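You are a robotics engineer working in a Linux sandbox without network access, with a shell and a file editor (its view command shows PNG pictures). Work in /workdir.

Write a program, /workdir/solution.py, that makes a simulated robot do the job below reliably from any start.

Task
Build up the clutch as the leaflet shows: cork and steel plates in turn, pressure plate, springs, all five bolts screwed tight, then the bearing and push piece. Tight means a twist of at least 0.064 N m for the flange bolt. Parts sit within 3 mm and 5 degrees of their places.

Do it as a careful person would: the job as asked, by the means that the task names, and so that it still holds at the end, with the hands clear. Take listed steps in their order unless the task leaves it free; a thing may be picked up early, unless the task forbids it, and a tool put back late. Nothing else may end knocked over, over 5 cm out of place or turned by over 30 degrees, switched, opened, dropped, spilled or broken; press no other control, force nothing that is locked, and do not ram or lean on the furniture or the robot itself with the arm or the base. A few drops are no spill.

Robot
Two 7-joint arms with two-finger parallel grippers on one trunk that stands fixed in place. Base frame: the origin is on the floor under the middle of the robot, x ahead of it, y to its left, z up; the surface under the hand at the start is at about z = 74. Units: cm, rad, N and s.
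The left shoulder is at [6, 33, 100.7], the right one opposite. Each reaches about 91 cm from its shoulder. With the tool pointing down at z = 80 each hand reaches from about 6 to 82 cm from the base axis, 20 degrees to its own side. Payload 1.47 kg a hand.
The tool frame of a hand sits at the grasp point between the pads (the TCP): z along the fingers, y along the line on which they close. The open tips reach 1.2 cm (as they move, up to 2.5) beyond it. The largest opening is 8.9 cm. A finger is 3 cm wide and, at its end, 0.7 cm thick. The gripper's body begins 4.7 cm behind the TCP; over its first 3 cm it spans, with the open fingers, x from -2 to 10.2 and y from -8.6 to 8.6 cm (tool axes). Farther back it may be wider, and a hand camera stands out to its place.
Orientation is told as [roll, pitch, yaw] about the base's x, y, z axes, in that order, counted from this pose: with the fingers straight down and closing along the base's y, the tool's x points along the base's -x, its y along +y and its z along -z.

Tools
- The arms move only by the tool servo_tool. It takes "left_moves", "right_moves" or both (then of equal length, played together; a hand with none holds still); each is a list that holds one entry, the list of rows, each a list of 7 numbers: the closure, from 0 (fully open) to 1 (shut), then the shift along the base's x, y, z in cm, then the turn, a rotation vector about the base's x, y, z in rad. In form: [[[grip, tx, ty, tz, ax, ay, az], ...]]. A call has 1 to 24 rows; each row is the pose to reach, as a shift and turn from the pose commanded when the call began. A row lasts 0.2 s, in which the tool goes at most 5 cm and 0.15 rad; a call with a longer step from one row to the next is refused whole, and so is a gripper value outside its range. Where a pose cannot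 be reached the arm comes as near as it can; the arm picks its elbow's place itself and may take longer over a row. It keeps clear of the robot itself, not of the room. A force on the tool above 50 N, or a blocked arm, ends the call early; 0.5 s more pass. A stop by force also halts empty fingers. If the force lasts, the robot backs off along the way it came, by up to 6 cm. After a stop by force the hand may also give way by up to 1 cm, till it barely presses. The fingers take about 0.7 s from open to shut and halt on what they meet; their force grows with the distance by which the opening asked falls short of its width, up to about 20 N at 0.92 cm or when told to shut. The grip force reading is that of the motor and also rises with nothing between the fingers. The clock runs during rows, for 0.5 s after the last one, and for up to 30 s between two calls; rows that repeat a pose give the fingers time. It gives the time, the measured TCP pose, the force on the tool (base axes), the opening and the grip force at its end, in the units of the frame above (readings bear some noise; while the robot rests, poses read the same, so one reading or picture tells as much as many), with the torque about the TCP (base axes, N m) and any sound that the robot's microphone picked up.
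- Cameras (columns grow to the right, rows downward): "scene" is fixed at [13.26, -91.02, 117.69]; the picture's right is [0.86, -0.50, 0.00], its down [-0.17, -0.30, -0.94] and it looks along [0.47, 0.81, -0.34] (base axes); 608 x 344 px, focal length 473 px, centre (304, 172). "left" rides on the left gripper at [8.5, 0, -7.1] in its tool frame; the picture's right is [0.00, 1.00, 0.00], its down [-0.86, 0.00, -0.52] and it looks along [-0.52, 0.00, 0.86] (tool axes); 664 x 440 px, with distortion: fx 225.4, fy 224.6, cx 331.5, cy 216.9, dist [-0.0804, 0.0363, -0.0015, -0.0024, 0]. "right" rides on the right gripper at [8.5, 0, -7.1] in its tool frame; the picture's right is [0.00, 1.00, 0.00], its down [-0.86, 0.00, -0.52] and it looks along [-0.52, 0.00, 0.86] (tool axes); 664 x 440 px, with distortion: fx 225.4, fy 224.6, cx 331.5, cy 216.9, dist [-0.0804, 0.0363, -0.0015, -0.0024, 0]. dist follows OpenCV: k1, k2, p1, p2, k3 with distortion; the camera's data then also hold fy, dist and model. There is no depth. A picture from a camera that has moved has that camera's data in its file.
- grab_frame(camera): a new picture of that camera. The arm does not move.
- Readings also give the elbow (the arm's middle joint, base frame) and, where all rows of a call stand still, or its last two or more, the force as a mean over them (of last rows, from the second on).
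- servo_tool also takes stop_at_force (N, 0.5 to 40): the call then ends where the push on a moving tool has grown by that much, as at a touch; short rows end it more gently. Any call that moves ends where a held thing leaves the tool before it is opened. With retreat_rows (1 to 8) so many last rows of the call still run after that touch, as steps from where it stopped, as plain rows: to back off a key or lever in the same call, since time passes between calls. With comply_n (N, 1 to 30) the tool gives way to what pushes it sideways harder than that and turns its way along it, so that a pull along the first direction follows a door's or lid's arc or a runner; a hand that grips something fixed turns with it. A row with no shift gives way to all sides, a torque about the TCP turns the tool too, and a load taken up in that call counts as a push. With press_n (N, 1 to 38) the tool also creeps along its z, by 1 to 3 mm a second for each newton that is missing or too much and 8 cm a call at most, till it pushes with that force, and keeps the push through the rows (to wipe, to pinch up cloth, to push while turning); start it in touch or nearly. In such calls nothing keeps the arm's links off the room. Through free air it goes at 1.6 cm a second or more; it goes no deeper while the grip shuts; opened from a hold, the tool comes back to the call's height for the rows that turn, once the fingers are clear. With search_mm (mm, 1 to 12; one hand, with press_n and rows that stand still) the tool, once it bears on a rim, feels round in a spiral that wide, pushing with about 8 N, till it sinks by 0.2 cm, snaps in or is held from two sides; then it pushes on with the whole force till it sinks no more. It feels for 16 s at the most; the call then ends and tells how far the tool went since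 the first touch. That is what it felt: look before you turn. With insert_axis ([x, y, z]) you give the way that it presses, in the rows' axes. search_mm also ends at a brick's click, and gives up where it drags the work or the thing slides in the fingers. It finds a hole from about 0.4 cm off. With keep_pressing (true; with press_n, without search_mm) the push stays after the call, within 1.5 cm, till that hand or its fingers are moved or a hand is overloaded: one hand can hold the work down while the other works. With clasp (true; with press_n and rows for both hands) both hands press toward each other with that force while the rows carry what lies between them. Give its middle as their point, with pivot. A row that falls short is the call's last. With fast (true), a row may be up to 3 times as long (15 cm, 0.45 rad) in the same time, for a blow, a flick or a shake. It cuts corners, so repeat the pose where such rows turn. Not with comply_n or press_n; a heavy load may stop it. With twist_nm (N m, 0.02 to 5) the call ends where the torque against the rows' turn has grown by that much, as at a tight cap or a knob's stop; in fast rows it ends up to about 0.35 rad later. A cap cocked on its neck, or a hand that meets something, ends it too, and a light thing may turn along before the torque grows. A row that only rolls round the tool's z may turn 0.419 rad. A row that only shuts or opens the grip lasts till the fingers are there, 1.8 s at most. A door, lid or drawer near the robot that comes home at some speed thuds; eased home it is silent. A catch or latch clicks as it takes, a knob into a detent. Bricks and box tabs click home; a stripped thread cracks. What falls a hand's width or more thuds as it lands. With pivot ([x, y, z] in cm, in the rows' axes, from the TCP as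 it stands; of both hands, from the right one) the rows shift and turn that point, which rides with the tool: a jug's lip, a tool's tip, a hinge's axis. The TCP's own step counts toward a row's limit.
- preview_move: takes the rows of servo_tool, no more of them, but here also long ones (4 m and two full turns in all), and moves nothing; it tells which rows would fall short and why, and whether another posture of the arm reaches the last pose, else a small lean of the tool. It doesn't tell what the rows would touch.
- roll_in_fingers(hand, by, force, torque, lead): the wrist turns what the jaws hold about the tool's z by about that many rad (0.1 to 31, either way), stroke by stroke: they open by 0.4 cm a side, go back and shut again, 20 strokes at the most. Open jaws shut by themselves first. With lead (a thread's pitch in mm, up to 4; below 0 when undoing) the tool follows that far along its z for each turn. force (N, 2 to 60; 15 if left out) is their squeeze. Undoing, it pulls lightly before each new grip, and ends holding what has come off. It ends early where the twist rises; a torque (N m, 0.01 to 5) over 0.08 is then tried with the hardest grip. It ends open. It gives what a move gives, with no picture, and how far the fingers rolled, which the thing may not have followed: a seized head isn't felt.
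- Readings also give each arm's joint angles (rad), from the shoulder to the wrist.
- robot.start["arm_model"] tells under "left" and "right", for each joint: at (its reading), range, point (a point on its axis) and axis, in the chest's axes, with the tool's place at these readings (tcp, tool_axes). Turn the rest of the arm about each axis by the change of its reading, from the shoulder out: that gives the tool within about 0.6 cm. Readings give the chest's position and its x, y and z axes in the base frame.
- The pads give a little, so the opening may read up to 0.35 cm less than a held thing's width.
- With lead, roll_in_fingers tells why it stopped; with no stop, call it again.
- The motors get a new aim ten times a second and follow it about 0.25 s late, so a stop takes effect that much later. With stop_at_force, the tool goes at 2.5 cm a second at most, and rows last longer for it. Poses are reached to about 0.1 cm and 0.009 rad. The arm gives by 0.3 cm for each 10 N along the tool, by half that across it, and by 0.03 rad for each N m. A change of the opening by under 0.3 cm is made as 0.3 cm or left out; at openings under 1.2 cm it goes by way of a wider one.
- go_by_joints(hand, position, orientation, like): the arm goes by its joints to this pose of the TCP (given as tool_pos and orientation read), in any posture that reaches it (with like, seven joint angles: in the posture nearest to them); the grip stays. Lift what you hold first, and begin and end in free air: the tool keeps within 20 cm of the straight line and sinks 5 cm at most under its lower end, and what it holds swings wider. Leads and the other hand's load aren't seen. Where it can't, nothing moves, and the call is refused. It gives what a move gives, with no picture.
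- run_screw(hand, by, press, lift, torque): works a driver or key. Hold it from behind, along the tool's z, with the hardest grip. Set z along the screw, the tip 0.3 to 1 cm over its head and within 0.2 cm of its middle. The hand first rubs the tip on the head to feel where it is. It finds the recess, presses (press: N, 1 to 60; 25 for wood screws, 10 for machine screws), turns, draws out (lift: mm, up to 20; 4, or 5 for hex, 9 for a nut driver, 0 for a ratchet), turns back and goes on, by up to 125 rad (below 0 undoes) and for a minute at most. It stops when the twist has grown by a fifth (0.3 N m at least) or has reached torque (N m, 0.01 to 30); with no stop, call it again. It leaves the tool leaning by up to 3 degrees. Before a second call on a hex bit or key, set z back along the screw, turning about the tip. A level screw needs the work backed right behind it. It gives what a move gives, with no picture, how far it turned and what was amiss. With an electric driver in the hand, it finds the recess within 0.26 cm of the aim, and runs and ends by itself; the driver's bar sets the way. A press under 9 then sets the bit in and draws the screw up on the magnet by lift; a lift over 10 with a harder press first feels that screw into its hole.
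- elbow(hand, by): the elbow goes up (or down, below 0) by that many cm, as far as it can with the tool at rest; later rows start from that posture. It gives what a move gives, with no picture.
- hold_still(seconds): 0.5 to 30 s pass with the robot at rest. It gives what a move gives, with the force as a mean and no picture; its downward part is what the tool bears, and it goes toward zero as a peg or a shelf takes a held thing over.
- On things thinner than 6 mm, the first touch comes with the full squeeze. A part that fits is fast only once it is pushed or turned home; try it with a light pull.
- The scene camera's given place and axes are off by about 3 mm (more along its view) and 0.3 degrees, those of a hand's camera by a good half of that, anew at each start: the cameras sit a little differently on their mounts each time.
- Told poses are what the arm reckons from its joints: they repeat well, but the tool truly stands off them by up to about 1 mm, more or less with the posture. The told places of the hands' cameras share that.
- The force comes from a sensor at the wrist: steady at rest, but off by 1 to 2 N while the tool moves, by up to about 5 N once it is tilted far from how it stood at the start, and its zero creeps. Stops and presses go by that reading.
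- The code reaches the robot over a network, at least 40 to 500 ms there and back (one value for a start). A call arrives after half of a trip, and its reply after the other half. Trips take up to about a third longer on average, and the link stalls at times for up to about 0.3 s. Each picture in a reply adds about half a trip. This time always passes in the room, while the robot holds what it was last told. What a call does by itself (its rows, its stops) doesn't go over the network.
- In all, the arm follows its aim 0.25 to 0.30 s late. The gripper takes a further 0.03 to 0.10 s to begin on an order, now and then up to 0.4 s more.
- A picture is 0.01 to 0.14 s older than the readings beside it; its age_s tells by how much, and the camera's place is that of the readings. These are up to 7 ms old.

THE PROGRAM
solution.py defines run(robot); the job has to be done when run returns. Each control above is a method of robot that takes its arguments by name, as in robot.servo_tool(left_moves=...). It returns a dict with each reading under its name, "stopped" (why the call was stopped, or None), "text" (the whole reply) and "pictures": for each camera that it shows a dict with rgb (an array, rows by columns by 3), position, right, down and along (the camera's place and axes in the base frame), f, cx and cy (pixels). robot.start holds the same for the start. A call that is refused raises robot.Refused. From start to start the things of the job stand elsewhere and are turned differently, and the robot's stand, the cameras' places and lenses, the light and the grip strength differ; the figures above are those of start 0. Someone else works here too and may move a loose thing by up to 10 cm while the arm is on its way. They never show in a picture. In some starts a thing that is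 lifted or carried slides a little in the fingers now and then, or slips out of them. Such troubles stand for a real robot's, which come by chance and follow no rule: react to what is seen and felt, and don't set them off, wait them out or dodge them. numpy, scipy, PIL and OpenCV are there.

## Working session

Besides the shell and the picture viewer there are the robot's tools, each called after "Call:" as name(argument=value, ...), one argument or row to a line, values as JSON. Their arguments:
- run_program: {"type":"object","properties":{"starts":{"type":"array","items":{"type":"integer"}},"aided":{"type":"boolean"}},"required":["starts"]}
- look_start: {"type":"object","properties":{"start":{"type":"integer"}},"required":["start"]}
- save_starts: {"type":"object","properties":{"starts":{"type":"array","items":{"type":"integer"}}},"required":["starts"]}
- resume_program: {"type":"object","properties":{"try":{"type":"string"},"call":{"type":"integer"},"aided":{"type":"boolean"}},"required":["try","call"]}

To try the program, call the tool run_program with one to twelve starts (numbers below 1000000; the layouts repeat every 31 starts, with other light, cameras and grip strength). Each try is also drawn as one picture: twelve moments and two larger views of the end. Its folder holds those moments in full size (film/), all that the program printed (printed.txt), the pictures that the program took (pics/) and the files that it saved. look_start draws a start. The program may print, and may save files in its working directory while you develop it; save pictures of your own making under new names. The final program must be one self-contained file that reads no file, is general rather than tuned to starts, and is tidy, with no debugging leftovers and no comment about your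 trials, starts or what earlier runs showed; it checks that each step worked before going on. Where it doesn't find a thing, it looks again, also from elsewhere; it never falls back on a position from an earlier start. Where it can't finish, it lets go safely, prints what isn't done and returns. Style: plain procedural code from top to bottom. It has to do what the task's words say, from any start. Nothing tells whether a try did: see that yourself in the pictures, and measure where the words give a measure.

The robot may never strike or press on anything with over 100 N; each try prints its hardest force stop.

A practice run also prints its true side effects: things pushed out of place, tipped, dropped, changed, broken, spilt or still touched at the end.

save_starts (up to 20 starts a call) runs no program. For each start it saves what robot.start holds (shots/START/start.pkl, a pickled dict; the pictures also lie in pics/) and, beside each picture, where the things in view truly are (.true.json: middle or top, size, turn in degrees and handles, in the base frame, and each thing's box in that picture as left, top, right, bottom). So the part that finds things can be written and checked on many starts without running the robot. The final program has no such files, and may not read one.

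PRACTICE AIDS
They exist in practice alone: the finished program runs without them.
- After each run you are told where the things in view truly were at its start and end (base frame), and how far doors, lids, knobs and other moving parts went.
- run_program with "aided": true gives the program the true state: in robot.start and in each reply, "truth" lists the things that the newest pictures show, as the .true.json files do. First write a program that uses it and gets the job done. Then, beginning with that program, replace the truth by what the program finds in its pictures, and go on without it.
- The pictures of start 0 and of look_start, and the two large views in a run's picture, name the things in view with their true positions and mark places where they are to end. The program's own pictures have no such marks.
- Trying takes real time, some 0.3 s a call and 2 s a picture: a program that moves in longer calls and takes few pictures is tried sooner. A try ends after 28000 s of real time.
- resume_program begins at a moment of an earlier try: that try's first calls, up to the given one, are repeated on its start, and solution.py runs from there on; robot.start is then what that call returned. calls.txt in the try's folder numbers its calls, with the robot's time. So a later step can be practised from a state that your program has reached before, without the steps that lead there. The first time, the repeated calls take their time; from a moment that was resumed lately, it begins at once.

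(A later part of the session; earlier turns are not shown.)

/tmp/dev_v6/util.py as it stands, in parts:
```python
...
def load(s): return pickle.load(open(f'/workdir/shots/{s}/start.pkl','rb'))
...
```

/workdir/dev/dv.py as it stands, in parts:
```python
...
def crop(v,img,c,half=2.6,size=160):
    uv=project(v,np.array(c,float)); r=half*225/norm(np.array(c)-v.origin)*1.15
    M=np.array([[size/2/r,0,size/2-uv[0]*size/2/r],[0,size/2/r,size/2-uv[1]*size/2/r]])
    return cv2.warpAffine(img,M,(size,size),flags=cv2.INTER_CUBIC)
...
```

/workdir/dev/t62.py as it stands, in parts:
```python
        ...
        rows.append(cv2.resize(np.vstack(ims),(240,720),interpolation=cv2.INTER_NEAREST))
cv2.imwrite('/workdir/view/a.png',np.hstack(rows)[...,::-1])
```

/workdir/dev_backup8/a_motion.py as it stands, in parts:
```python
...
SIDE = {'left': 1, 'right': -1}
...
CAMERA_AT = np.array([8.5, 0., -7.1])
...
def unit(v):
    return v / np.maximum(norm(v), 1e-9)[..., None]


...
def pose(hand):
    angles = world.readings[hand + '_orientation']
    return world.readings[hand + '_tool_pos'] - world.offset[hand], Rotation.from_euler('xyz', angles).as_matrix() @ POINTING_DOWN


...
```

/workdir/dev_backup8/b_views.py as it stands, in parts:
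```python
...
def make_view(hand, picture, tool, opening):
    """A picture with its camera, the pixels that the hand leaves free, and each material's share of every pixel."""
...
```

Call:
run_program(
  starts=[100,101,102,103,104,105,106,107,108,109,110,111],
)

```text
start 100: the program ran to its end; ended at 3923 s after 1921 calls; force stops 0; side effects: none; picture: runs/027_start100/film.png
truly, at the start (base frame, cm): cork friction plate middle [48.9, 21.6, 75.5], turned -92.0 degrees; steel clutch plate middle [47.4, -20.4, 75.5], turned -79.0 degrees; cork friction plate middle [49.5, 37.6, 75.5], turned -66.0 degrees; steel clutch plate middle [47.3, -36.4, 75.5], turned -57.0 degrees; cork friction plate middle [71.5, 19.0, 75.5], turned -38.0 degrees; steel clutch plate middle [66.0, -36.2, 75.5], turned -31.0 degrees; cork friction plate middle [71.5, 35.0, 75.5], turned -12.0 degrees; pressure plate middle [71.5, -19.0, 75.6], turned -73.0 degrees; clutch spring middle [79.2, 24.8, 75.6], turned 110.0 degrees; clutch spring middle [65.3, 27.8, 74.7], turned -96.0 degrees; clutch spring middle [50.7, 12.9, 74.7], turned 177.0 degrees; clutch spring middle [42.6, -26.8, 75.6], turned 162.0 degrees; clutch spring middle [47.4, -21.9, 75.2], turned 89.0 degrees; release bearing middle [77.0, -6.2, 75.9], turned 114.0 degrees; push piece middle [59.2, -9.3, 75.2], turned -172.0 degrees; flange bolt middle [69.0, 8.0, 75.5], turned -90.0 degrees
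truly, at the end (base frame, cm): cork friction plate middle [56.5, 0.0, 78.6], turned -135.0 degrees; cork friction plate middle [56.5, 0.0, 79.5], turned -90.0 degrees; cork friction plate middle [56.5, 0.0, 78.1], turned -45.0 degrees; cork friction plate middle [56.5, 0.0, 79.1], turned 45.0 degrees; pressure plate middle [56.5, 0.0, 80.7], turned -18.0 degrees; clutch spring middle [59.3, 0.0, 80.9], turned -29.0 degrees; clutch spring middle [54.2, -1.7, 80.9], turned 41.0 degrees; clutch spring middle [54.2, 1.7, 80.9], turned 67.0 degrees; clutch spring middle [57.4, 2.7, 80.9], turned -168.0 degrees; clutch spring middle [57.4, -2.7, 80.9], turned 37.0 degrees; release bearing middle [77.0, -6.2, 75.9], turned 114.0 degrees; push piece middle [43.7, 0.7, 74.8], turned -112.0 degrees; flange bolt middle [57.4, 2.7, 82.7], turned 112.0 degrees; flange bolt middle [66.5, 5.4, 74.8], turned -32.0 degrees; flange bolt middle [59.3, 0.0, 82.7], turned 114.0 degrees; flange bolt middle [54.2, -1.7, 82.7], turned 11.0 degrees
Setback: the grip on the bolt failed
Setback: the bolt slipped out
Setback: the bolt slipped out
Setback: the bolt is not where it was
Setback: the grip on the bolt failed
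Setback: the grip on the bolt failed
Setback: the bolt is not where it was
Setback: the bolt is not where it was
Setback: the bolt is not where it was
Setback: the bolt is not where it was
Setback: the bolt is not where it was
Setback: the bolt is not where it was
Setback: the bolt is not where it was
Setback: the bolt is not where it was
Setback: the grip on the bolt failed
Setback: the bolt is not where it was
Setback: the bolt is not where it was
Setback: the grip on the bolt failed
Setback: the grip on the bolt failed
Setback: the bolt is not where it was
Setback: the grip on the bolt failed
Setback: the bolt is not where it was
Not done: bolt, bearing, push piece

start 101: the program ran to its end; ended at 1871 s after 838 calls; force stops 0; side effects: none; picture: runs/027_start101/film.png
truly, at the start (base frame, cm): cork friction plate middle [44.5, 21.0, 75.5], turned -91.0 degrees; steel clutch plate middle [56.9, -20.8, 75.5], turned -91.0 degrees; cork friction plate middle [44.7, 37.0, 75.5], turned -65.0 degrees; steel clutch plate middle [53.5, -36.4, 75.5], turned -69.0 degrees; cork friction plate middle [71.5, 19.0, 75.5], turned -38.0 degrees; steel clutch plate middle [71.9, -36.0, 75.5], turned -35.0 degrees; cork friction plate middle [71.4, 34.9, 75.5], turned -13.0 degrees; pressure plate middle [71.5, -19.0, 75.6], turned -73.0 degrees; clutch spring middle [45.5, 17.5, 76.1], turned 110.0 degrees; clutch spring middle [76.6, 23.3, 75.6], turned -88.0 degrees; clutch spring middle [81.4, 26.6, 75.6], turned 104.0 degrees; clutch spring middle [72.9, 26.4, 76.1], turned -122.0 degrees; clutch spring middle [53.8, -28.2, 76.1], turned -76.0 degrees; release bearing middle [72.5, 31.8, 75.0], turned 89.0 degrees; push piece middle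 [77.0, -4.0, 75.4], turned -90.0 degrees; flange bolt middle [69.0, 8.0, 75.5], turned -90.0 degrees
truly, at the end (base frame, cm): cork friction plate middle [56.5, 0.0, 78.1], turned -135.0 degrees; cork friction plate middle [56.5, 0.0, 79.5], turned -45.0 degrees; pressure plate middle [56.5, 0.0, 80.7], turned -19.0 degrees; clutch spring middle [57.4, 2.7, 80.9], turned 91.0 degrees; clutch spring middle [59.3, 0.0, 80.9], turned 112.0 degrees; clutch spring middle [54.2, 1.7, 80.9], turned 76.0 degrees; clutch spring middle [57.4, -2.7, 80.9], turned 129.0 degrees; clutch spring middle [54.2, -1.7, 80.9], turned -21.0 degrees; release bearing middle [56.4, 0.0, 82.3], turned 27.0 degrees; push piece middle [56.4, -0.1, 82.8], turned -171.0 degrees; flange bolt middle [59.3, 0.0, 82.7], turned 95.0 degrees; flange bolt middle [54.2, -1.7, 82.7], turned -128.0 degrees; flange bolt middle [57.4, -2.7, 82.7], turned 112.0 degrees; flange bolt middle [54.2, 1.7, 82.7], turned 13.0 degrees; ribbed board middle [44.6, 29.0, 74.7], turned -91.0 degrees; ribbed board middle [55.2, -28.6, 74.7], turned -102.0 degrees
Setback: the bearing has moved
The clutch is built up.

start 102: the program ran to its end; ended at 2288 s after 968 calls; force stops 0; side effects: none; picture: runs/027_start102/film.png
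truly, at the start (base frame, cm): cork friction plate middle [54.6, 4.6, 75.5], turned -82.0 degrees; steel clutch plate middle [60.9, -34.4, 75.5], turned -86.0 degrees; cork friction plate middle [52.3, 20.5, 75.5], turned -56.0 degrees; steel clutch plate middle [58.9, -50.3, 75.5], turned -64.0 degrees; cork friction plate middle [73.0, 8.5, 75.5], turned -35.0 degrees; steel clutch plate middle [76.8, -50.6, 75.5], turned -20.0 degrees; cork friction plate middle [72.3, 24.5, 75.5], turned -10.0 degrees; pressure plate middle [76.5, -34.0, 75.6], turned -73.0 degrees; clutch spring middle [47.8, 5.4, 75.6], turned 104.0 degrees; clutch spring middle [52.5, 1.3, 77.0], turned -92.0 degrees; clutch spring middle [78.4, 3.0, 74.7], turned 43.0 degrees; clutch spring middle [65.8, -42.0, 75.6], turned -68.0 degrees; clutch spring middle [50.9, -28.0, 75.6], turned 109.0 degrees; release bearing middle [59.2, -30.0, 76.1], turned -147.0 degrees; push piece middle [52.0, -13.8, 75.2], turned 142.0 degrees; flange bolt middle [90.1, 14.0, 74.9], turned 180.0 degrees
truly, at the end (base frame, cm): pressure plate middle [61.5, -15.0, 80.7], turned -90.0 degrees; clutch spring middle [59.2, -16.7, 80.9], turned -37.0 degrees; release bearing middle [61.5, -15.0, 82.3], turned -78.0 degrees; push piece middle [61.5, -15.0, 82.8], turned 101.0 degrees; flange bolt middle [62.4, -17.7, 82.7], turned 109.0 degrees; flange bolt middle [59.2, -16.7, 82.7], turned 170.0 degrees; flange bolt middle [59.2, -13.3, 82.7], turned 110.0 degrees; flange bolt middle [62.4, -12.3, 82.7], turned 146.0 degrees; ribbed board middle [59.9, -42.4, 74.7], turned -97.0 degrees; ribbed board middle [53.5, 12.5, 74.7], turned -82.0 degrees
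Setback: the bolt is not where it was
The clutch is built up.

start 103: the program ran to its end; ended at 2152 s after 866 calls; force stops 0; side effects: none; picture: runs/027_start103/film.png
truly, at the start (base frame, cm): cork friction plate middle [52.1, 20.6, 75.5], turned -68.0 degrees; steel clutch plate middle [51.3, -19.6, 75.5], turned -70.0 degrees; cork friction plate middle [46.1, 35.5, 75.5], turned -42.0 degrees; steel clutch plate middle [53.9, -35.4, 75.5], turned -48.0 degrees; cork friction plate middle [71.5, 19.0, 75.5], turned -38.0 degrees; steel clutch plate middle [79.8, -36.0, 75.5], turned -41.0 degrees; cork friction plate middle [71.5, 35.0, 75.5], turned -12.0 degrees; pressure plate middle [71.5, -19.0, 75.6], turned -73.0 degrees; clutch spring middle [44.2, 20.0, 75.6], turned 36.0 degrees; clutch spring middle [54.7, 28.4, 75.6], turned -34.0 degrees; clutch spring middle [77.4, 24.6, 75.6], turned 53.0 degrees; clutch spring middle [59.2, 9.7, 75.6], turned 120.0 degrees; clutch spring middle [82.9, -32.4, 77.2], turned -134.0 degrees; release bearing middle [71.8, 31.6, 75.5], turned -103.0 degrees; push piece middle [77.0, -4.0, 75.4], turned -90.0 degrees; flange bolt middle [69.0, 8.0, 75.5], turned -90.0 degrees
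truly, at the end (base frame, cm): cork friction plate middle [56.5, 0.0, 78.6], turned -136.0 degrees; cork friction plate middle [56.6, 0.0, 79.1], turned 0.0 degrees; cork friction plate middle [56.5, 0.0, 78.1], turned -90.0 degrees; cork friction plate middle [56.5, 0.0, 79.5], turned 45.0 degrees; pressure plate middle [56.6, 0.0, 80.7], turned -18.0 degrees; clutch spring middle [54.2, 1.7, 80.9], turned 11.0 degrees; clutch spring middle [57.4, -2.7, 80.9], turned 24.0 degrees; clutch spring middle [59.4, 0.0, 80.9], turned 89.0 degrees; clutch spring middle [57.4, 2.7, 80.9], turned -113.0 degrees; release bearing middle [56.6, 0.1, 82.3], turned 132.0 degrees; flange bolt middle [57.4, 2.7, 82.7], turned 110.0 degrees; flange bolt middle [59.3, 0.0, 82.7], turned 110.0 degrees; flange bolt middle [54.2, 1.7, 82.7], turned -9.0 degrees; flange bolt middle [57.4, -2.7, 82.7], turned -127.0 degrees; ribbed board middle [49.1, 28.0, 74.7], turned -68.0 degrees; ribbed board middle [52.6, -27.5, 74.7], turned -81.0 degrees
Setback: the grip on the bolt failed
The clutch is built up.

start 104: the program ran to its end; ended at 2121 s after 936 calls; force stops 0; side effects: none; picture: runs/027_start104/film.png
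truly, at the start (base frame, cm): cork friction plate middle [51.1, 6.1, 75.5], turned -104.0 degrees; steel clutch plate middle [56.8, -35.7, 75.5], turned -82.0 degrees; cork friction plate middle [55.2, 21.6, 75.5], turned -78.0 degrees; steel clutch plate middle [55.9, -51.7, 75.5], turned -60.0 degrees; cork friction plate middle [71.5, 4.0, 75.5], turned -38.0 degrees; steel clutch plate middle [71.9, -52.6, 75.5], turned -38.0 degrees; cork friction plate middle [71.5, 20.0, 75.5], turned -12.0 degrees; pressure plate middle [71.5, -34.0, 75.6], turned -73.0 degrees; clutch spring middle [69.3, -6.0, 77.0], turned -123.0 degrees; clutch spring middle [81.7, 16.9, 75.6], turned -102.0 degrees; clutch spring middle [63.3, -46.7, 75.6], turned -12.0 degrees; clutch spring middle [77.6, -19.3, 77.0], turned -55.0 degrees; clutch spring middle [70.8, -47.8, 77.2], turned -11.0 degrees; release bearing middle [55.1, 10.6, 76.2], turned 167.0 degrees; push piece middle [56.3, -24.0, 75.2], turned -16.0 degrees; flange bolt middle [40.3, -16.1, 74.9], turned -112.0 degrees
truly, at the end (base frame, cm): cork friction plate middle [56.6, -15.0, 79.5], turned -135.0 degrees; pressure plate middle [56.6, -15.0, 80.7], turned -19.0 degrees; clutch spring middle [57.3, -17.7, 80.9], turned -31.0 degrees; release bearing middle [56.6, -15.0, 82.3], turned -19.0 degrees; push piece middle [56.6, -15.1, 82.8], turned 10.0 degrees; flange bolt middle [54.2, -13.3, 82.7], turned 111.0 degrees; flange bolt middle [57.4, -17.7, 82.7], turned 112.0 degrees; flange bolt middle [54.2, -16.7, 82.7], turned 109.0 degrees; flange bolt middle [59.3, -15.0, 82.7], turned 113.0 degrees; ribbed board middle [56.3, -43.7, 74.7], turned -93.0 degrees; sprocket carrier middle [61.0, 60.0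, 82.2], turned -90.0 degrees; wheel hub middle [61.0, 60.0, 77.3], turned -90.0 degrees; ribbed board middle [53.2, 13.8, 74.7], turned -104.0 degrees
Setback: the cork slipped out
Setback: the spring does not go in
The clutch is built up.

start 105: the program ran to its end; ended at 1887 s after 834 calls; force stops 0; side effects: none; picture: runs/027_start105/film.png
truly, at the start (base frame, cm): cork friction plate middle [55.5, 4.0, 75.5], turned -90.0 degrees; steel clutch plate middle [55.5, -34.0, 75.5], turned -79.0 degrees; cork friction plate middle [55.5, 20.0, 75.5], turned -64.0 degrees; steel clutch plate middle [55.5, -50.0, 75.5], turned -57.0 degrees; cork friction plate middle [71.5, 4.0, 75.5], turned -38.0 degrees; steel clutch plate middle [72.3, -53.0, 75.5], turned -36.0 degrees; cork friction plate middle [71.5, 20.0, 75.5], turned -12.0 degrees; pressure plate middle [71.5, -34.0, 75.6], turned -73.0 degrees; clutch spring middle [51.3, 13.5, 75.6], turned -24.0 degrees; clutch spring middle [47.2, -16.0, 75.6], turned -139.0 degrees; clutch spring middle [60.7, 14.4, 75.6], turned -103.0 degrees; clutch spring middle [50.2, -1.6, 75.6], turned -97.0 degrees; clutch spring middle [65.2, 8.3, 75.6], turned 155.0 degrees; release bearing middle [66.9, -7.5, 75.3], turned -149.0 degrees; push piece middle [77.0, -19.0, 75.4], turned -90.0 degrees; flange bolt middle [33.1, -7.0, 74.9], turned -145.0 degrees
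truly, at the end (base frame, cm): cork friction plate middle [56.5, -15.0, 78.1], turned -90.0 degrees; cork friction plate middle [56.5, -15.0, 79.1], turned -45.0 degrees; cork friction plate middle [56.4, -15.0, 79.5], turned -90.0 degrees; cork friction plate middle [56.5, -15.0, 78.6], turned 0.0 degrees; pressure plate middle [56.5, -15.0, 80.7], turned -18.0 degrees; clutch spring middle [57.3, -17.7, 80.9], turned -56.0 degrees; clutch spring middle [54.2, -16.7, 80.9], turned -126.0 degrees; clutch spring middle [54.2, -13.4, 80.9], turned -102.0 degrees; flange bolt middle [57.4, -17.7, 82.7], turned 91.0 degrees; flange bolt middle [54.2, -13.3, 82.7], turned 112.0 degrees; flange bolt middle [54.2, -16.7, 82.7], turned -69.0 degrees; flange bolt middle [59.3, -15.0, 82.7], turned 117.0 degrees; ribbed board middle [55.5, -42.0, 74.7], turned -90.0 degrees; axle spacer middle [61.0, 60.0, 85.2], turned -90.0 degrees; sprocket carrier middle [61.0, 60.0, 82.2], turned -90.0 degrees; cush rubber middle [62.4, 55.6, 80.2], turned -90.0 degrees
The clutch is built up.

start 106: the program ran to its end; ended at 1774 s after 769 calls; force stops 0; side effects: none; picture: runs/027_start106/film.png
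truly, at the start (base frame, cm): cork friction plate middle [55.5, 4.0, 75.5], turned -90.0 degrees; steel clutch plate middle [57.0, -35.8, 75.5], turned -84.0 degrees; cork friction plate middle [55.5, 20.0, 75.5], turned -64.0 degrees; steel clutch plate middle [55.6, -51.8, 75.5], turned -62.0 degrees; cork friction plate middle [71.7, 3.9, 75.5], turned -40.0 degrees; steel clutch plate middle [78.1, -51.0, 75.5], turned -32.0 degrees; cork friction plate middle [71.5, 20.0, 75.5], turned -12.0 degrees; pressure plate middle [71.5, -34.0, 75.6], turned -73.0 degrees; clutch spring middle [46.0, -0.1, 75.6], turned -50.0 degrees; clutch spring middle [81.5, 14.1, 75.6], turned -18.0 degrees; clutch spring middle [52.5, -23.4, 76.4], turned 150.0 degrees; clutch spring middle [78.7, -48.3, 76.1], turned -159.0 degrees; clutch spring middle [77.7, -17.3, 77.0], turned -108.0 degrees; release bearing middle [64.4, 16.1, 75.3], turned 106.0 degrees; push piece middle [47.1, -19.0, 75.2], turned -103.0 degrees; flange bolt middle [69.0, -7.0, 75.5], turned -90.0 degrees
truly, at the end (base frame, cm): cork friction plate middle [56.5, -15.0, 78.1], turned -45.0 degrees; cork friction plate middle [56.5, -15.0, 78.6], turned -45.0 degrees; cork friction plate middle [56.5, -15.0, 79.5], turned -90.0 degrees; cork friction plate middle [56.5, -15.0, 79.1], turned 0.0 degrees; pressure plate middle [56.5, -14.9, 80.7], turned -18.0 degrees; clutch spring middle [57.4, -17.7, 80.9], turned -63.0 degrees; clutch spring middle [57.4, -12.3, 80.9], turned -123.0 degrees; clutch spring middle [54.1, -16.7, 80.9], turned -117.0 degrees; clutch spring middle [54.2, -13.3, 80.9], turned -118.0 degrees; release bearing middle [56.5, -15.0, 82.3], turned -144.0 degrees; push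 piece middle [56.5, -15.0, 82.8], turned -103.0 degrees; flange bolt middle [57.4, -12.3, 82.7], turned 115.0 degrees; flange bolt middle [57.4, -17.7, 82.7], turned 94.0 degrees; flange bolt middle [59.3, -15.0, 82.7], turned 115.0 degrees; flange bolt middle [54.2, -13.3, 82.7], turned 136.0 degrees; flange bolt middle [54.2, -16.7, 82.7], turned -130.0 degrees
The clutch is built up.

start 107: the program ran to its end; ended at 2055 s after 826 calls; force stops 0; side effects: none; picture: runs/027_start107/film.png
truly, at the start (base frame, cm): cork friction plate middle [55.0, 10.6, 75.5], turned -83.0 degrees; steel clutch plate middle [48.3, -30.6, 75.5], turned -81.0 degrees; cork friction plate middle [53.1, 26.4, 75.5], turned -57.0 degrees; steel clutch plate middle [47.6, -46.6, 75.5], turned -59.0 degrees; cork friction plate middle [71.5, 9.0, 75.5], turned -38.0 degrees; steel clutch plate middle [75.1, -45.3, 75.5], turned -35.0 degrees; cork friction plate middle [71.5, 25.0, 75.5], turned -12.0 degrees; pressure plate middle [64.2, -29.8, 75.6], turned -86.0 degrees; clutch spring middle [47.8, 1.4, 75.6], turned 76.0 degrees; clutch spring middle [70.0, 7.8, 76.1], turned -115.0 degrees; clutch spring middle [65.8, 4.1, 75.0], turned -78.0 degrees; clutch spring middle [76.3, 2.6, 74.7], turned 5.0 degrees; clutch spring middle [75.0, -6.6, 77.0], turned 105.0 degrees; release bearing middle [81.4, 17.1, 74.5], turned 10.0 degrees; push piece middle [77.0, -14.0, 75.4], turned -90.0 degrees; flange bolt middle [69.0, -2.0, 75.5], turned -90.0 degrees
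truly, at the end (base frame, cm): cork friction plate middle [56.5, -10.0, 78.6], turned -90.0 degrees; cork friction plate middle [56.6, -10.0, 79.5], turned -90.0 degrees; pressure plate middle [56.4, -10.0, 80.7], turned -17.0 degrees; clutch spring middle [59.3, -10.0, 80.9], turned 31.0 degrees; clutch spring middle [54.2, -8.3, 80.9], turned -148.0 degrees; clutch spring middle [54.2, -11.7, 80.9], turned 91.0 degrees; clutch spring middle [57.3, -12.7, 80.9], turned -15.0 degrees; clutch spring middle [57.4, -7.3, 80.9], turned 151.0 degrees; release bearing middle [56.4, -9.9, 82.3], turned -1.0 degrees; push piece middle [56.4, -9.9, 82.8], turned -149.0 degrees; flange bolt middle [57.4, -7.3, 82.7], turned 110.0 degrees; flange bolt middle [59.3, -10.0, 82.7], turned -10.0 degrees; flange bolt middle [54.2, -11.7, 82.7], turned 111.0 degrees; flange bolt middle [57.4, -12.7, 82.7], turned -126.0 degrees; flange bolt middle [54.2, -8.3, 82.7], turned 136.0 degrees; ribbed board middle [48.0, -38.6, 74.7], turned -92.0 degrees
The clutch is built up.

start 108: the program ran to its end; ended at 2867 s after 1392 calls; force stops 0; side effects: none; picture: runs/027_start108/film.png
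truly, at the start (base frame, cm): cork friction plate middle [60.8, 10.6, 75.5], turned -89.0 degrees; steel clutch plate middle [58.6, -28.8, 75.5], turned -86.0 degrees; cork friction plate middle [60.4, 26.6, 75.5], turned -63.0 degrees; steel clutch plate middle [56.6, -44.7, 75.5], turned -64.0 degrees; cork friction plate middle [76.5, 9.0, 75.5], turned -38.0 degrees; steel clutch plate middle [72.5, -46.6, 75.5], turned -42.0 degrees; cork friction plate middle [76.5, 25.0, 75.5], turned -12.0 degrees; pressure plate middle [76.5, -29.0, 75.6], turned -73.0 degrees; clutch spring middle [50.5, 3.2, 75.6], turned -95.0 degrees; clutch spring middle [50.1, -2.1, 74.7], turned -90.0 degrees; clutch spring middle [64.7, -22.0, 74.7], turned -71.0 degrees; clutch spring middle [57.3, -28.8, 76.1], turned 91.0 degrees; clutch spring middle [64.2, -41.9, 75.6], turned 53.0 degrees; release bearing middle [83.1, 16.9, 74.5], turned -18.0 degrees; push piece middle [82.0, -14.0, 75.4], turned -90.0 degrees; flange bolt middle [63.0, -18.7, 75.4], turned -123.0 degrees
truly, at the end (base frame, cm): cork friction plate middle [61.4, -10.0, 79.1], turned -90.0 degrees; cork friction plate middle [61.5, -10.0, 79.5], turned -45.0 degrees; cork friction plate middle [61.5, -10.0, 78.1], turned 0.0 degrees; cork friction plate middle [61.5, -9.9, 78.6], turned 0.0 degrees; pressure plate middle [61.4, -10.0, 80.7], turned -91.0 degrees; clutch spring middle [64.3, -10.0, 80.9], turned -119.0 degrees; clutch spring middle [59.2, -11.6, 80.9], turned -163.0 degrees; clutch spring middle [59.1, -8.3, 80.9], turned -78.0 degrees; clutch spring middle [62.3, -12.7, 80.9], turned 112.0 degrees; clutch spring middle [62.3, -7.3, 80.9], turned 98.0 degrees; release bearing middle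 [61.4, -10.0, 82.3], turned -37.0 degrees; push piece middle [61.4, -10.0, 82.8], turned -58.0 degrees; flange bolt middle [62.4, -12.7, 82.7], turned 110.0 degrees; flange bolt middle [62.4, -7.3, 82.7], turned 114.0 degrees; flange bolt middle [59.2, -11.7, 82.7], turned 110.0 degrees; flange bolt middle [64.3, -10.0, 82.7], turned 135.0 degrees
Setback: the steel slipped out
Setback: the bolt is not where it was
Setback: the bolt is not where it was
Setback: the bolt is not where it was
Setback: the bolt is not where it was
Setback: the bolt is not where it was
Setback: the bolt is not where it was
Setback: the bolt is not where it was
Setback: the bolt is not where it was
Setback: the bolt is not where it was
The clutch is built up.

start 109: the program ran to its end; ended at 2004 s after 841 calls; force stops 0; side effects: none; picture: runs/027_start109/film.png
truly, at the start (base frame, cm): cork friction plate middle [50.5, 10.9, 75.5], turned -105.0 degrees; steel clutch plate middle [53.6, -35.1, 75.5], turned -95.0 degrees; cork friction plate middle [54.6, 26.4, 75.5], turned -79.0 degrees; steel clutch plate middle [49.1, -50.5, 75.5], turned -73.0 degrees; cork friction plate middle [66.0, 6.8, 75.5], turned -53.0 degrees; steel clutch plate middle [70.8, -53.0, 75.5], turned -35.0 degrees; cork friction plate middle [70.1, 22.3, 75.5], turned -27.0 degrees; pressure plate middle [72.7, -33.9, 75.6], turned -74.0 degrees; clutch spring middle [47.5, 18.5, 75.6], turned 60.0 degrees; clutch spring middle [61.2, 23.8, 75.6], turned 142.0 degrees; clutch spring middle [54.1, -34.5, 75.2], turned -107.0 degrees; clutch spring middle [72.8, 14.7, 75.6], turned 179.0 degrees; clutch spring middle [69.9, -17.7, 76.4], turned -78.0 degrees; release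 bearing middle [41.4, 10.8, 74.5], turned 63.0 degrees; push piece middle [57.0, -6.0, 75.2], turned -66.0 degrees; flange bolt middle [74.0, -7.0, 75.5], turned -90.0 degrees
truly, at the end (base frame, cm): cork friction plate middle [61.5, -15.0, 78.6], turned 0.0 degrees; cork friction plate middle [61.5, -15.1, 79.5], turned -45.0 degrees; cork friction plate middle [61.5, -15.1, 78.1], turned 45.0 degrees; cork friction plate middle [61.4, -15.0, 79.1], turned -90.0 degrees; pressure plate middle [61.5, -15.0, 80.7], turned -89.0 degrees; release bearing middle [61.6, -15.0, 82.3], turned 15.0 degrees; push piece middle [61.6, -15.0, 82.8], turned -17.0 degrees; flange bolt middle [59.2, -16.7, 82.7], turned 96.0 degrees; flange bolt middle [62.4, -17.7, 82.7], turned 72.0 degrees; flange bolt middle [62.4, -12.3, 82.7], turned 114.0 degrees; flange bolt middle [59.2, -13.3, 82.7], turned 110.0 degrees; ribbed board middle [51.4, -42.8, 74.7], turned -106.0 degrees; ribbed board middle [52.6, 18.6, 74.7], turned -105.0 degrees; sprocket carrier middle [66.0, 60.0, 82.2], turned -90.0 degrees
Setback: the plate has moved
The clutch is built up.

start 110: the program ran to its end; ended at 2175 s after 847 calls; force stops 0; side effects: none; picture: runs/027_start110/film.png
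truly, at the start (base frame, cm): cork friction plate middle [47.6, 9.0, 75.5], turned -75.0 degrees; steel clutch plate middle [46.1, -30.1, 75.5], turned -52.0 degrees; cork friction plate middle [43.5, 24.5, 75.5], turned -49.0 degrees; steel clutch plate middle [53.3, -44.4, 75.5], turned -30.0 degrees; cork friction plate middle [69.9, 10.5, 75.5], turned -39.0 degrees; steel clutch plate middle [75.2, -46.6, 75.5], turned -45.0 degrees; cork friction plate middle [70.2, 26.5, 75.5], turned -13.0 degrees; pressure plate middle [71.5, -29.0, 75.6], turned -73.0 degrees; clutch spring middle [59.0, 1.1, 74.7], turned 3.0 degrees; clutch spring middle [78.2, -16.4, 77.0], turned -73.0 degrees; clutch spring middle [48.2, 18.0, 77.0], turned 89.0 degrees; clutch spring middle [79.9, -45.8, 77.2], turned 48.0 degrees; clutch spring middle [48.3, 7.3, 75.2], turned -76.0 degrees; release bearing middle [45.0, 3.7, 76.2], turned -129.0 degrees; push piece middle [60.6, -19.3, 75.2], turned -51.0 degrees; flange bolt middle [69.0, -2.0, 75.5], turned -90.0 degrees
truly, at the end (base frame, cm): cork friction plate middle [56.4, -10.0, 79.5], turned 0.0 degrees; cork friction plate middle [56.5, -10.0, 78.6], turned -90.0 degrees; cork friction plate middle [56.5, -10.0, 79.1], turned -45.0 degrees; pressure plate middle [56.5, -10.1, 80.7], turned -18.0 degrees; clutch spring middle [54.1, -11.7, 80.9], turned -140.0 degrees; clutch spring middle [57.3, -7.3, 80.9], turned 108.0 degrees; clutch spring middle [59.3, -10.0, 80.9], turned 79.0 degrees; clutch spring middle [57.4, -12.7, 80.9], turned -169.0 degrees; release bearing middle [56.4, -10.1, 82.3], turned -49.0 degrees; push piece middle [56.4, -10.1, 82.8], turned -58.0 degrees; flange bolt middle [59.3, -10.0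, 82.7], turned -8.0 degrees; flange bolt middle [54.2, -11.7, 82.7], turned -125.0 degrees; flange bolt middle [57.4, -12.7, 82.7], turned -125.0 degrees; flange bolt middle [57.4, -7.3, 82.7], turned 110.0 degrees; flange bolt middle [54.2, -8.3, 82.7], turned -8.0 degrees; ribbed board middle [49.7, -37.2, 74.7], turned -63.0 degrees
Setback: the cork slipped out
The clutch is built up.

start 111: the program ran to its end; ended at 1878 s after 827 calls; force stops 0; side effects: none; picture: runs/027_start111/film.png
truly, at the start (base frame, cm): cork friction plate middle [44.0, 5.3, 75.5], turned -76.0 degrees; steel clutch plate middle [48.1, -35.2, 75.5], turned -69.0 degrees; cork friction plate middle [40.1, 20.8, 75.5], turned -50.0 degrees; steel clutch plate middle [50.8, -51.0, 75.5], turned -47.0 degrees; cork friction plate middle [62.8, 5.9, 75.5], turned -37.0 degrees; steel clutch plate middle [76.6, -51.7, 75.5], turned -40.0 degrees; cork friction plate middle [62.5, 21.9, 75.5], turned -11.0 degrees; pressure plate middle [68.0, -34.3, 75.6], turned -78.0 degrees; clutch spring middle [80.5, 21.2, 75.6], turned 158.0 degrees; clutch spring middle [63.0, 7.4, 75.2], turned -89.0 degrees; clutch spring middle [44.9, 6.4, 75.7], turned -68.0 degrees; clutch spring middle [58.0, 12.7, 75.6], turned 134.0 degrees; clutch spring middle [84.7, -52.7, 75.6], turned -20.0 degrees; release bearing middle [37.6, 10.4, 75.3], turned 63.0 degrees; push piece middle [47.3, -19.7, 75.2], turned 7.0 degrees; flange bolt middle [69.0, -7.0, 75.5], turned -90.0 degrees
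truly, at the end (base frame, cm): cork friction plate middle [56.5, -15.0, 79.5], turned -90.0 degrees; pressure plate middle [56.5, -15.0, 80.7], turned -19.0 degrees; clutch spring middle [57.3, -17.7, 80.9], turned -45.0 degrees; push piece middle [56.6, -15.1, 82.8], turned 14.0 degrees; flange bolt middle [59.3, -15.0, 82.7], turned 96.0 degrees; flange bolt middle [54.2, -13.3, 82.7], turned 175.0 degrees; flange bolt middle [57.4, -17.7, 82.7], turned -87.0 degrees; flange bolt middle [54.2, -16.7, 82.7], turned -129.0 degrees; ribbed board middle [49.4, -43.1, 74.7], turned -80.0 degrees; sprocket carrier middle [61.0, 60.0, 82.2], turned -90.0 degrees; wheel hub middle [61.0, 60.0, 77.3], turned -90.0 degrees; ribbed board middle [42.0, 13.1, 74.7], turned -76.0 degrees
Setback: the bolt slipped out
The clutch is built up.
```

View /workdir/runs/027_start100/film.png

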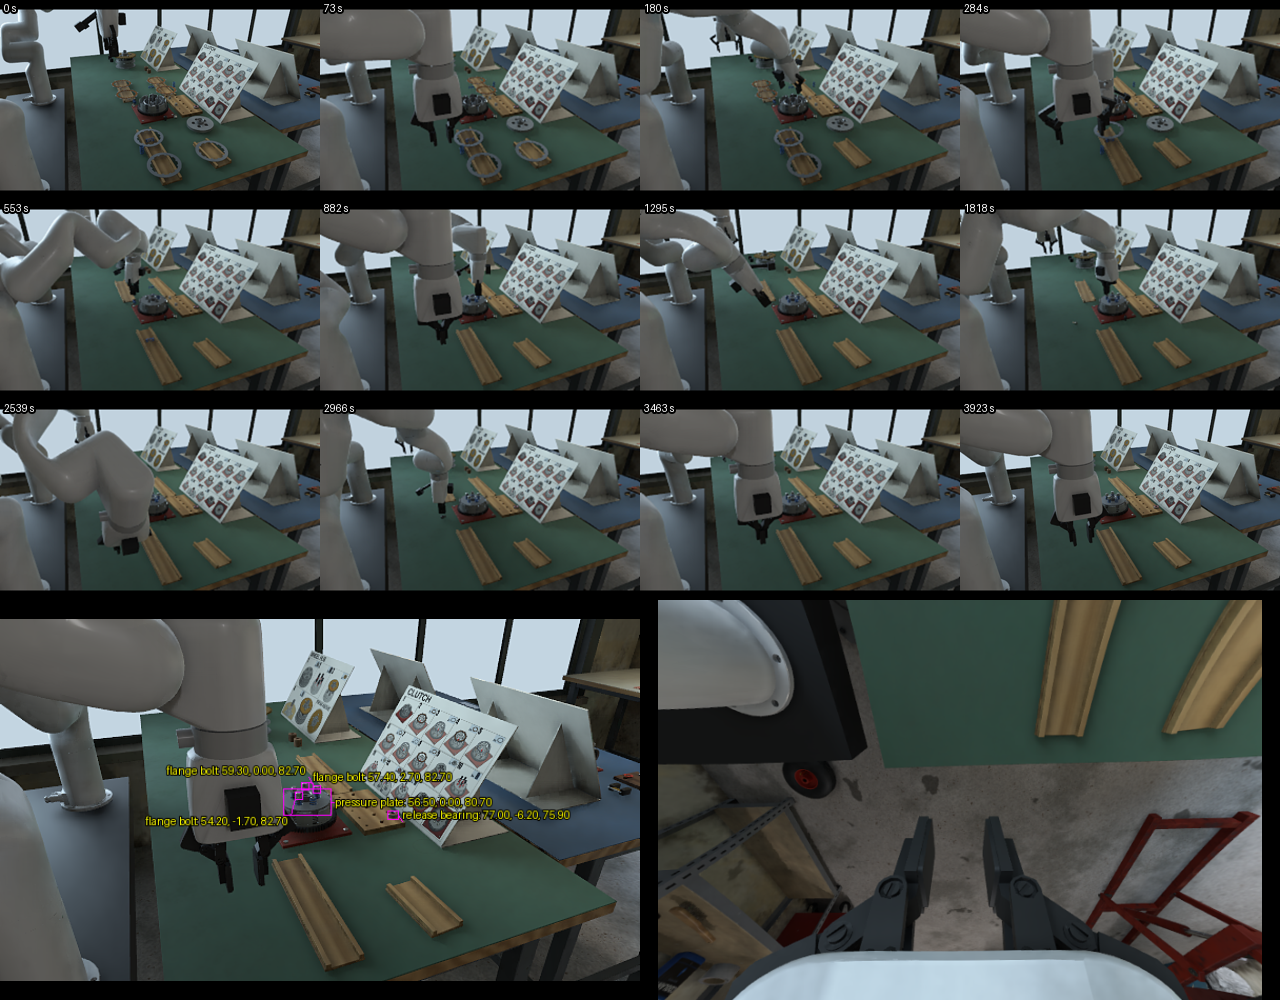

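```bash
cd /workdir/runs/027_start100; ls; ls pics | wc -l; ls pics | tail -4; cat pics/$(ls pics | grep json | tail -1); sed -n 1,6p calls.txt | cut -c1-250; cat /workdir/dev/dv.py
```

```text
calls.txt
film
film.png
pics
printed.txt
solution.py
1076
990_left.json
990_left.png
994_left.json
994_left.png
{"position": [75.57, 4.69, 85.06], "right": [0.0244, -0.9997, -0.0033], "down": [-0.7336, -0.0201, 0.6793], "along": [-0.6792, -0.0142, -0.7339], "f": 225.4, "cx": 331.5, "cy": 216.9, "fy": 224.6, "dist": [-0.0804, 0.0363, -0.0015, -0.0024, 0], "model": "radial", "age_s": 0.019}1 3.6 s go_by_joints
2 6.2 s go_by_joints
3 8.0 s servo_tool
4 8.3 s grab_frame
5 12.5 s servo_tool
6 12.8 s grab_frame
from d1 import *
import time,os
for f in ('a_motion','b_views','c_find','d_plan','e_job'):
    try: exec(open(f'/workdir/dev/{f}.py').read())
    except FileNotFoundError: pass
np.set_printoptions(precision=2,suppress=True,linewidth=200)
def log(*a): print(*[np.round(x,2) if isinstance(x,(float,np.ndarray)) else x for x in a])
def setup(s,names=None):
    run=glob.glob(f'/workdir/runs/01[45]_start{s}')[0]
    st=load(s); world.start=st; world.arms=st['arm_model']; world.chest=np.array(st['chest position']); world.readings=dict(st)
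    world.correction={h:np.zeros(6) for h in SIDE}; world.offset={h:np.zeros(3) for h in SIDE}; world.mat_colour={h:[-.32,-.12,80] for h in SIDE}
    world.mat=False; world.racks=[]; world.parts=[]; world.tried_at=[]; world.count=0; world.truth=None; world.to_fit=['cork','steel']*3+['cork','plate']+['spring']*5+['bolt']*5+['bearing','push piece']
    V=[]
    for m in dataset(run.split('/')[-1]):
        if names and not any(m['name'].startswith(n) for n in names): continue
        v=make_view(m['hand'],m['pic'],m['pose'],m['gap']); v.name=m['name']; V.append(v)
    return V,pickle.load(open(run+'/truth.pkl','rb'))['truth']
def colours(v):
    c={'mat':(0,70,0),'grey':(255,255,255),'blue':(0,80,255),'wood':(170,120,20),'red':(255,0,0)}
    return (sum(v.share[k][...,None]/255.*np.array(c[k]) for k in c)*(.4+.6*v.free[...,None])).astype(np.uint8)
def crop(v,img,c,half=2.6,size=160):
    uv=project(v,np.array(c,float)); r=half*225/norm(np.array(c)-v.origin)*1.15
    M=np.array([[size/2/r,0,size/2-uv[0]*size/2/r],[0,size/2/r,size/2-uv[1]*size/2/r]])
    return cv2.warpAffine(img,M,(size,size),flags=cv2.INTER_CUBIC)
NAMES={'cork friction plate':'cork','steel clutch plate':'steel','pressure plate':'plate','clutch spring':'spring','flange bolt':'bolt','release bearing':'bearing','push piece':'push piece'}
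STARTS=(5,9,10,12,13,15,18,19,20,22,27,30)
def prepared(s,names=('survey','cal')):
    world.fitted=[]
    global log
    V,T=setup(s,names); _l=log; log=lambda *a:None
    world.basket=find_basket([v for v in V if v.name=='survey'])
    for h in SIDE: calibrate(h,[v for v in V if v.name=='cal' and v.hand==h])
    for v in V: aim(v,world.correction[v.hand])
    log=_l
    for t in T: t['kind']=NAMES.get(t['name'])
    return V,T
def quiet():
    global log,search_plate
    search_plate=lambda k:[]
    log=lambda *a:None
import zlib
def replay(run,step=0):
    """World state of a run at a step, and a function giving the view of picture n."""
    folder=glob.glob(f'/workdir/runs/{run}')[0]
    vars(world).update(pickle.loads(zlib.decompress(open(f'{folder}/state_{step}.pkl','rb').read())))
    meta=pickle.load(open(folder+'/meta.pkl','rb')); world.metas=meta
    for k,v in list(vars(world).items()):
        if isinstance(v,np.ndarray) and v.ndim==2 and v.shape[1]==592: setattr(world,k,np.pad(v,((MAP_CELLS[0]-len(v),0),(0,0)),mode='edge'))
    world.tried_at=[t if isinstance(t,tuple) else ('?',t) for t in getattr(world,'tried_at',[])]
    for k,v in dict(dropped=False,mat=False,boards=[],tried_at=[],count=0,truth=None,readings={},to_fit=(['cork','steel']*3+['cork','plate']+['spring']*5+['bolt']*5+['bearing','push piece'])[step:]).items(): vars(world).setdefault(k,v)
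    fs=sorted([f for f in glob.glob(folder+'/pics/*.png') if not f.split('/')[-1].startswith('000')],key=lambda f:int(f.split('/')[-1].split('_')[0]))[-len(meta):]
    def view(n):
        m=meta[n-1]; pic=dict(m['pic'],rgb=cv2.imread(fs[n-1])[...,::-1].copy())
        v=make_view(m['hand'],pic,m['pose'],m['gap']); v.meta=m; v.n=n
        v.truth=[dict(t,kind=NAMES.get(t['name'])) for t in m['truth'] or []]
        return v
    return view
```

```bash
cd /workdir/dev; export OMP_NUM_THREADS=1; cat > fin.py <<'E'
from dv import *
import json
def shots(run):
    out=[]
    times={int(l.split()[0]):float(l.split()[1]) for l in open(f'/workdir/runs/{run}/calls.txt') if l[0].isdigit()}
    for f in sorted(glob.glob(f'/workdir/runs/{run}/pics/*.json'),key=lambda f:int(f.split('/')[-1].split('_')[0])):
        n,hand=f.split('/')[-1][:-5].split('_')[:2]
        if hand not in SIDE or int(n)==0: continue
        j=json.load(open(f)); j={k:np.array(v) if isinstance(v,list) else v for k,v in j.items()}
        Cm=np.array([j['right'],j['down'],j['along']]).T; L=np.array([[0,1,0],unit(np.array([-.854,0,-.52])),unit(np.array([-.52,0,.854]))]).T
        R=Rotation.from_matrix(Cm@L.T).as_matrix()
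        out.append(Record(n=int(n),hand=hand,pic=j,file=f[:-5]+'.png',pose=(j['position']-R@CAMERA_AT,R),time=times.get(int(n))))
    return out
def blank():
    vars(world).update(correction={h:np.zeros(6) for h in SIDE},offset={h:np.zeros(3) for h in SIDE},mat_colour={h:[-.32,-.12,80] for h in SIDE},mat=False,racks=[],boards=[],parts=[],fitted=[],tried_at=[],count=0,truth=None,readings={},dropped=False,surveys=1,ground=None,
      to_fit=['cork','steel']*3+['cork','plate']+['spring']*5+['bolt']*5+['bearing','push piece'])
def see(s,gap=3.):
    v=make_view(s.hand,dict(s.pic,rgb=cv2.imread(s.file)[...,::-1].copy()),s.pose,gap); v.n=s.n; v.time=s.time; return v
def aimed(s):
    o,d=s.pic['position'],s.pic['along']; return o+d*(75-o[2])/d[2]
E
python - <<'E'
from fin import *
blank(); S=shots('027_start100'); print(len(S))
for s in S:
    if s.time and s.time>1750 and s.pose[0][2]<95 and s.pic['position'][2]<101: print(s.n,s.time,s.hand,s.pic['position'].round(0),s.pose[0].round(1),aimed(s).round(0))
E
```

```text
535
801 1810.6 left [ 40. -13.  89.] [42.2 -5.3 81.9] [42. -5. 75.]
805 1819.6 left [40.  1. 89.] [42.1 -7.3 81.9] [42. -7. 75.]
808 1826.4 left [ 47. -14.  84.] [41.2 -5.3 79.9] [41. -5. 75.]
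810 1828.9 left [ 46. -12.  87.] [40.8 -4.8 79.7] [42. -6. 75.]
827 1859.0 right [54.  2. 96.] [47.5 -3.4 89.3] [44. -6. 75.]
829 1862.3 right [60.  7. 95.] [54.   1.5 87.9] [52. -1. 75.]
872 2055.7 left [25. -2. 85.] [34.8  0.1 80.2] [38. -3. 75.]
874 2059.2 left [ 35. -11.  89.] [37.5 -3.3 82.1] [38. -3. 75.]
876 2061.7 left [43. -7. 87.] [35.5 -3.4 79.5] [37. -4. 75.]
896 2090.1 right [54.  5. 96.] [47.   0.  89.2] [44. -3. 75.]
898 2094.0 right [61.  4. 95.] [54.2 -1.7 87.7] [51. -4. 75.]
939 2165.5 right [40.  7. 89.] [41.5 -0.9 81.9] [42. -1. 75.]
941 2167.7 right [29. -1. 85.] [38.6 -3.9 80.1] [42. -1. 75.]
987 2253.6 left [59.  4. 89.] [67.2  4.7 81.8] [67.  5. 75.]
990 2260.3 left [72.  9. 89.] [65.3  4.  81.9] [65.  4. 75.]
994 2266.7 left [76.  5. 85.] [65.8  4.5 79.8] [66.  4. 75.]
1047 2348.8 left [59.  4. 89.] [67.3  4.7 82. ] [67.  5. 75.]
1050 2364.9 left [72.  9. 89.] [65.5  3.9 82. ] [65.  4. 75.]
1058 2377.0 left [67. -2. 89.] [66.2  6.7 81.9] [66.  7. 75.]
1061 2384.4 left [62. 12. 89.] [66.8  4.9 81.9] [67.  5. 75.]
1065 2388.9 left [59.  5. 88.] [65.7  5.1 79.8] [64.  5. 75.]
1120 2481.6 right [ 66. -15.  93.] [59.4 -9.7 85.8] [58. -8. 75.]
1123 2487.3 right [ 53. -20.  86.] [ 54.4 -10.5  81.1] [59. -7. 75.]
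1168 2563.3 left [59.  4. 89.] [67.3  4.8 82.1] [67.  5. 75.]
1171 2565.7 left [73.  9. 89.] [65.5  4.1 82. ] [65.  4. 75.]
1217 2655.6 right [60. -2. 90.] [ 59.1 -10.5  83.2] [ 59. -11.  75.]
1219 2657.1 right [47. -7. 87.] [ 55.2 -12.3  81.4] [ 61. -11.  75.]
1267 2742.0 left [59.  4. 89.] [67.3  4.8 81.9] [67.  5. 75.]
1270 2747.5 left [73.  9. 89.] [65.5  4.1 81.9] [66.  4. 75.]
1279 2761.2 left [67. -2. 89.] [66.2  6.8 81.9] [66.  7. 75.]
1282 2765.6 left [62. 12. 89.] [66.9  5.  82. ] [67.  5. 75.]
1329 2843.6 right [58.  6. 95.] [54.2 -2.1 88. ] [53. -5. 75.]
1331 2846.9 right [40.  0. 93.] [49.1 -4.4 88. ] [63. -3. 75.]
1337 2855.1 right [60. -2. 90.] [ 59.1 -10.4  82.9] [ 59. -11.  75.]
1339 2859.5 right [47. -6. 86.] [ 55.2 -12.3  80.9] [ 61. -11.  75.]
1389 2956.5 left [74.  6. 89.] [65.3  5.4 81.7] [65.  5. 75.]
1392 2962.2 left [59.  5. 89.] [67.3  5.6 81.8] [67.  6. 75.]
1438 3034.7 right [ 66. -15.  93.] [59.6 -9.7 85.7] [58. -8. 75.]
1442 3040.3 right [ 49. -10.  88.] [ 58.6 -10.3  83.1] [ 62. -10.  75.]
1446 3056.2 right [55. -2. 88.] [59.2 -9.4 80.9] [59. -9. 75.]
1460 3080.4 right [40. -7. 89.] [42.2  0.8 82.3] [42.  1. 75.]
1463 3085.6 right [44.  7. 89.] [41.7 -1.1 82.2] [42. -1. 75.]
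1465 3087.1 right [35. -1. 87.] [43.7 -0.2 79.6] [42. -0. 75.]
1475 3102.5 right [50. -3. 89.] [42.  -0.5 81.9] [42. -0. 75.]
1477 3106.2 right [ 41. -13.  85.] [38.6 -3.1 80. ] [42. -0. 75.]
1520 3186.4 left [59.  5. 89.] [67.4  5.6 81.7] [67.  6. 75.]
1523 3190.3 left [73. 10. 89.] [65.6  5.  81.7] [66.  5. 75.]
1577 3283.5 left [50.  2. 89.] [41.6 -0.8 81.9] [42. -1. 75.]
1579 3287.3 left [40. 11. 85.] [38.3  1.9 80. ] [42. -1. 75.]
1582 3292.0 left [36. -2. 87.] [44.3 -0.1 79.5] [43. -0. 75.]
1636 3387.2 left [67. -2. 89.] [66.3  6.5 81.6] [66.  6. 75.]
1639 3390.9 left [62. 12. 89.] [67.   4.7 81.7] [67.  5. 75.]
1688 3483.2 left [59.  5. 89.] [67.4  5.6 81.9] [67.  6. 75.]
1690 3484.7 left [73.  2. 89.] [65.5  6.  81.7] [66.  6. 75.]
1736 3578.2 left [49.  3. 89.] [40.9 -0.  81.9] [41. -0. 75.]
1738 3580.8 left [40. 12. 85.] [37.8  2.6 80.1] [41. -1. 75.]
1741 3583.4 left [35. -0. 87.] [43.7  0.3 79.5] [42.  0. 75.]
1799 3682.6 left [34.  2. 89.] [42.4  0.7 81.9] [42.  1. 75.]
1802 3686.7 left [48.  3. 89.] [40.4  0.6 81.9] [40.  1. 75.]
1805 3690.9 left [33.  4. 84.] [42.4  0.5 79.9] [43.  0. 75.]
1858 3808.3 left [59.  5. 89.] [67.4  5.6 81.7] [67.  6. 75.]
1861 3811.3 left [73. 10. 89.] [65.6  4.8 81.7] [66.  5. 75.]
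1906 3891.4 left [40. -6. 89.] [41.5  1.8 82. ] [42.  2. 75.]
1909 3899.7 left [39.  8. 89.] [41.6 -0.  81.8] [42.  0. 75.]
1912 3904.4 left [33.  4. 84.] [42.5  0.5 80.1] [43.  0. 75.]
```

```bash
cd /workdir/dev; export OMP_NUM_THREADS=1; python - <<'E'
from fin import *
blank(); S={s.n:s for s in shots('027_start100')}
ims=[]
for n in (987,990,994,1047,1050,1058,1061,1065,1168,1171,1279,1282,1389,1392,1636,1639,1858,1861):
    v=see(S[n]); im=crop(v,v.rgb,[66.3,5,74.8],3.2,240).copy(); cv2.putText(im,str(n),(3,18),0,.6,(255,255,0),2); ims.append(im)
cv2.imwrite('/workdir/view/a.png',np.vstack([np.hstack(ims[k:k+6]) for k in (0,6,12)])[...,::-1])
E
```

```text
(no output)
```

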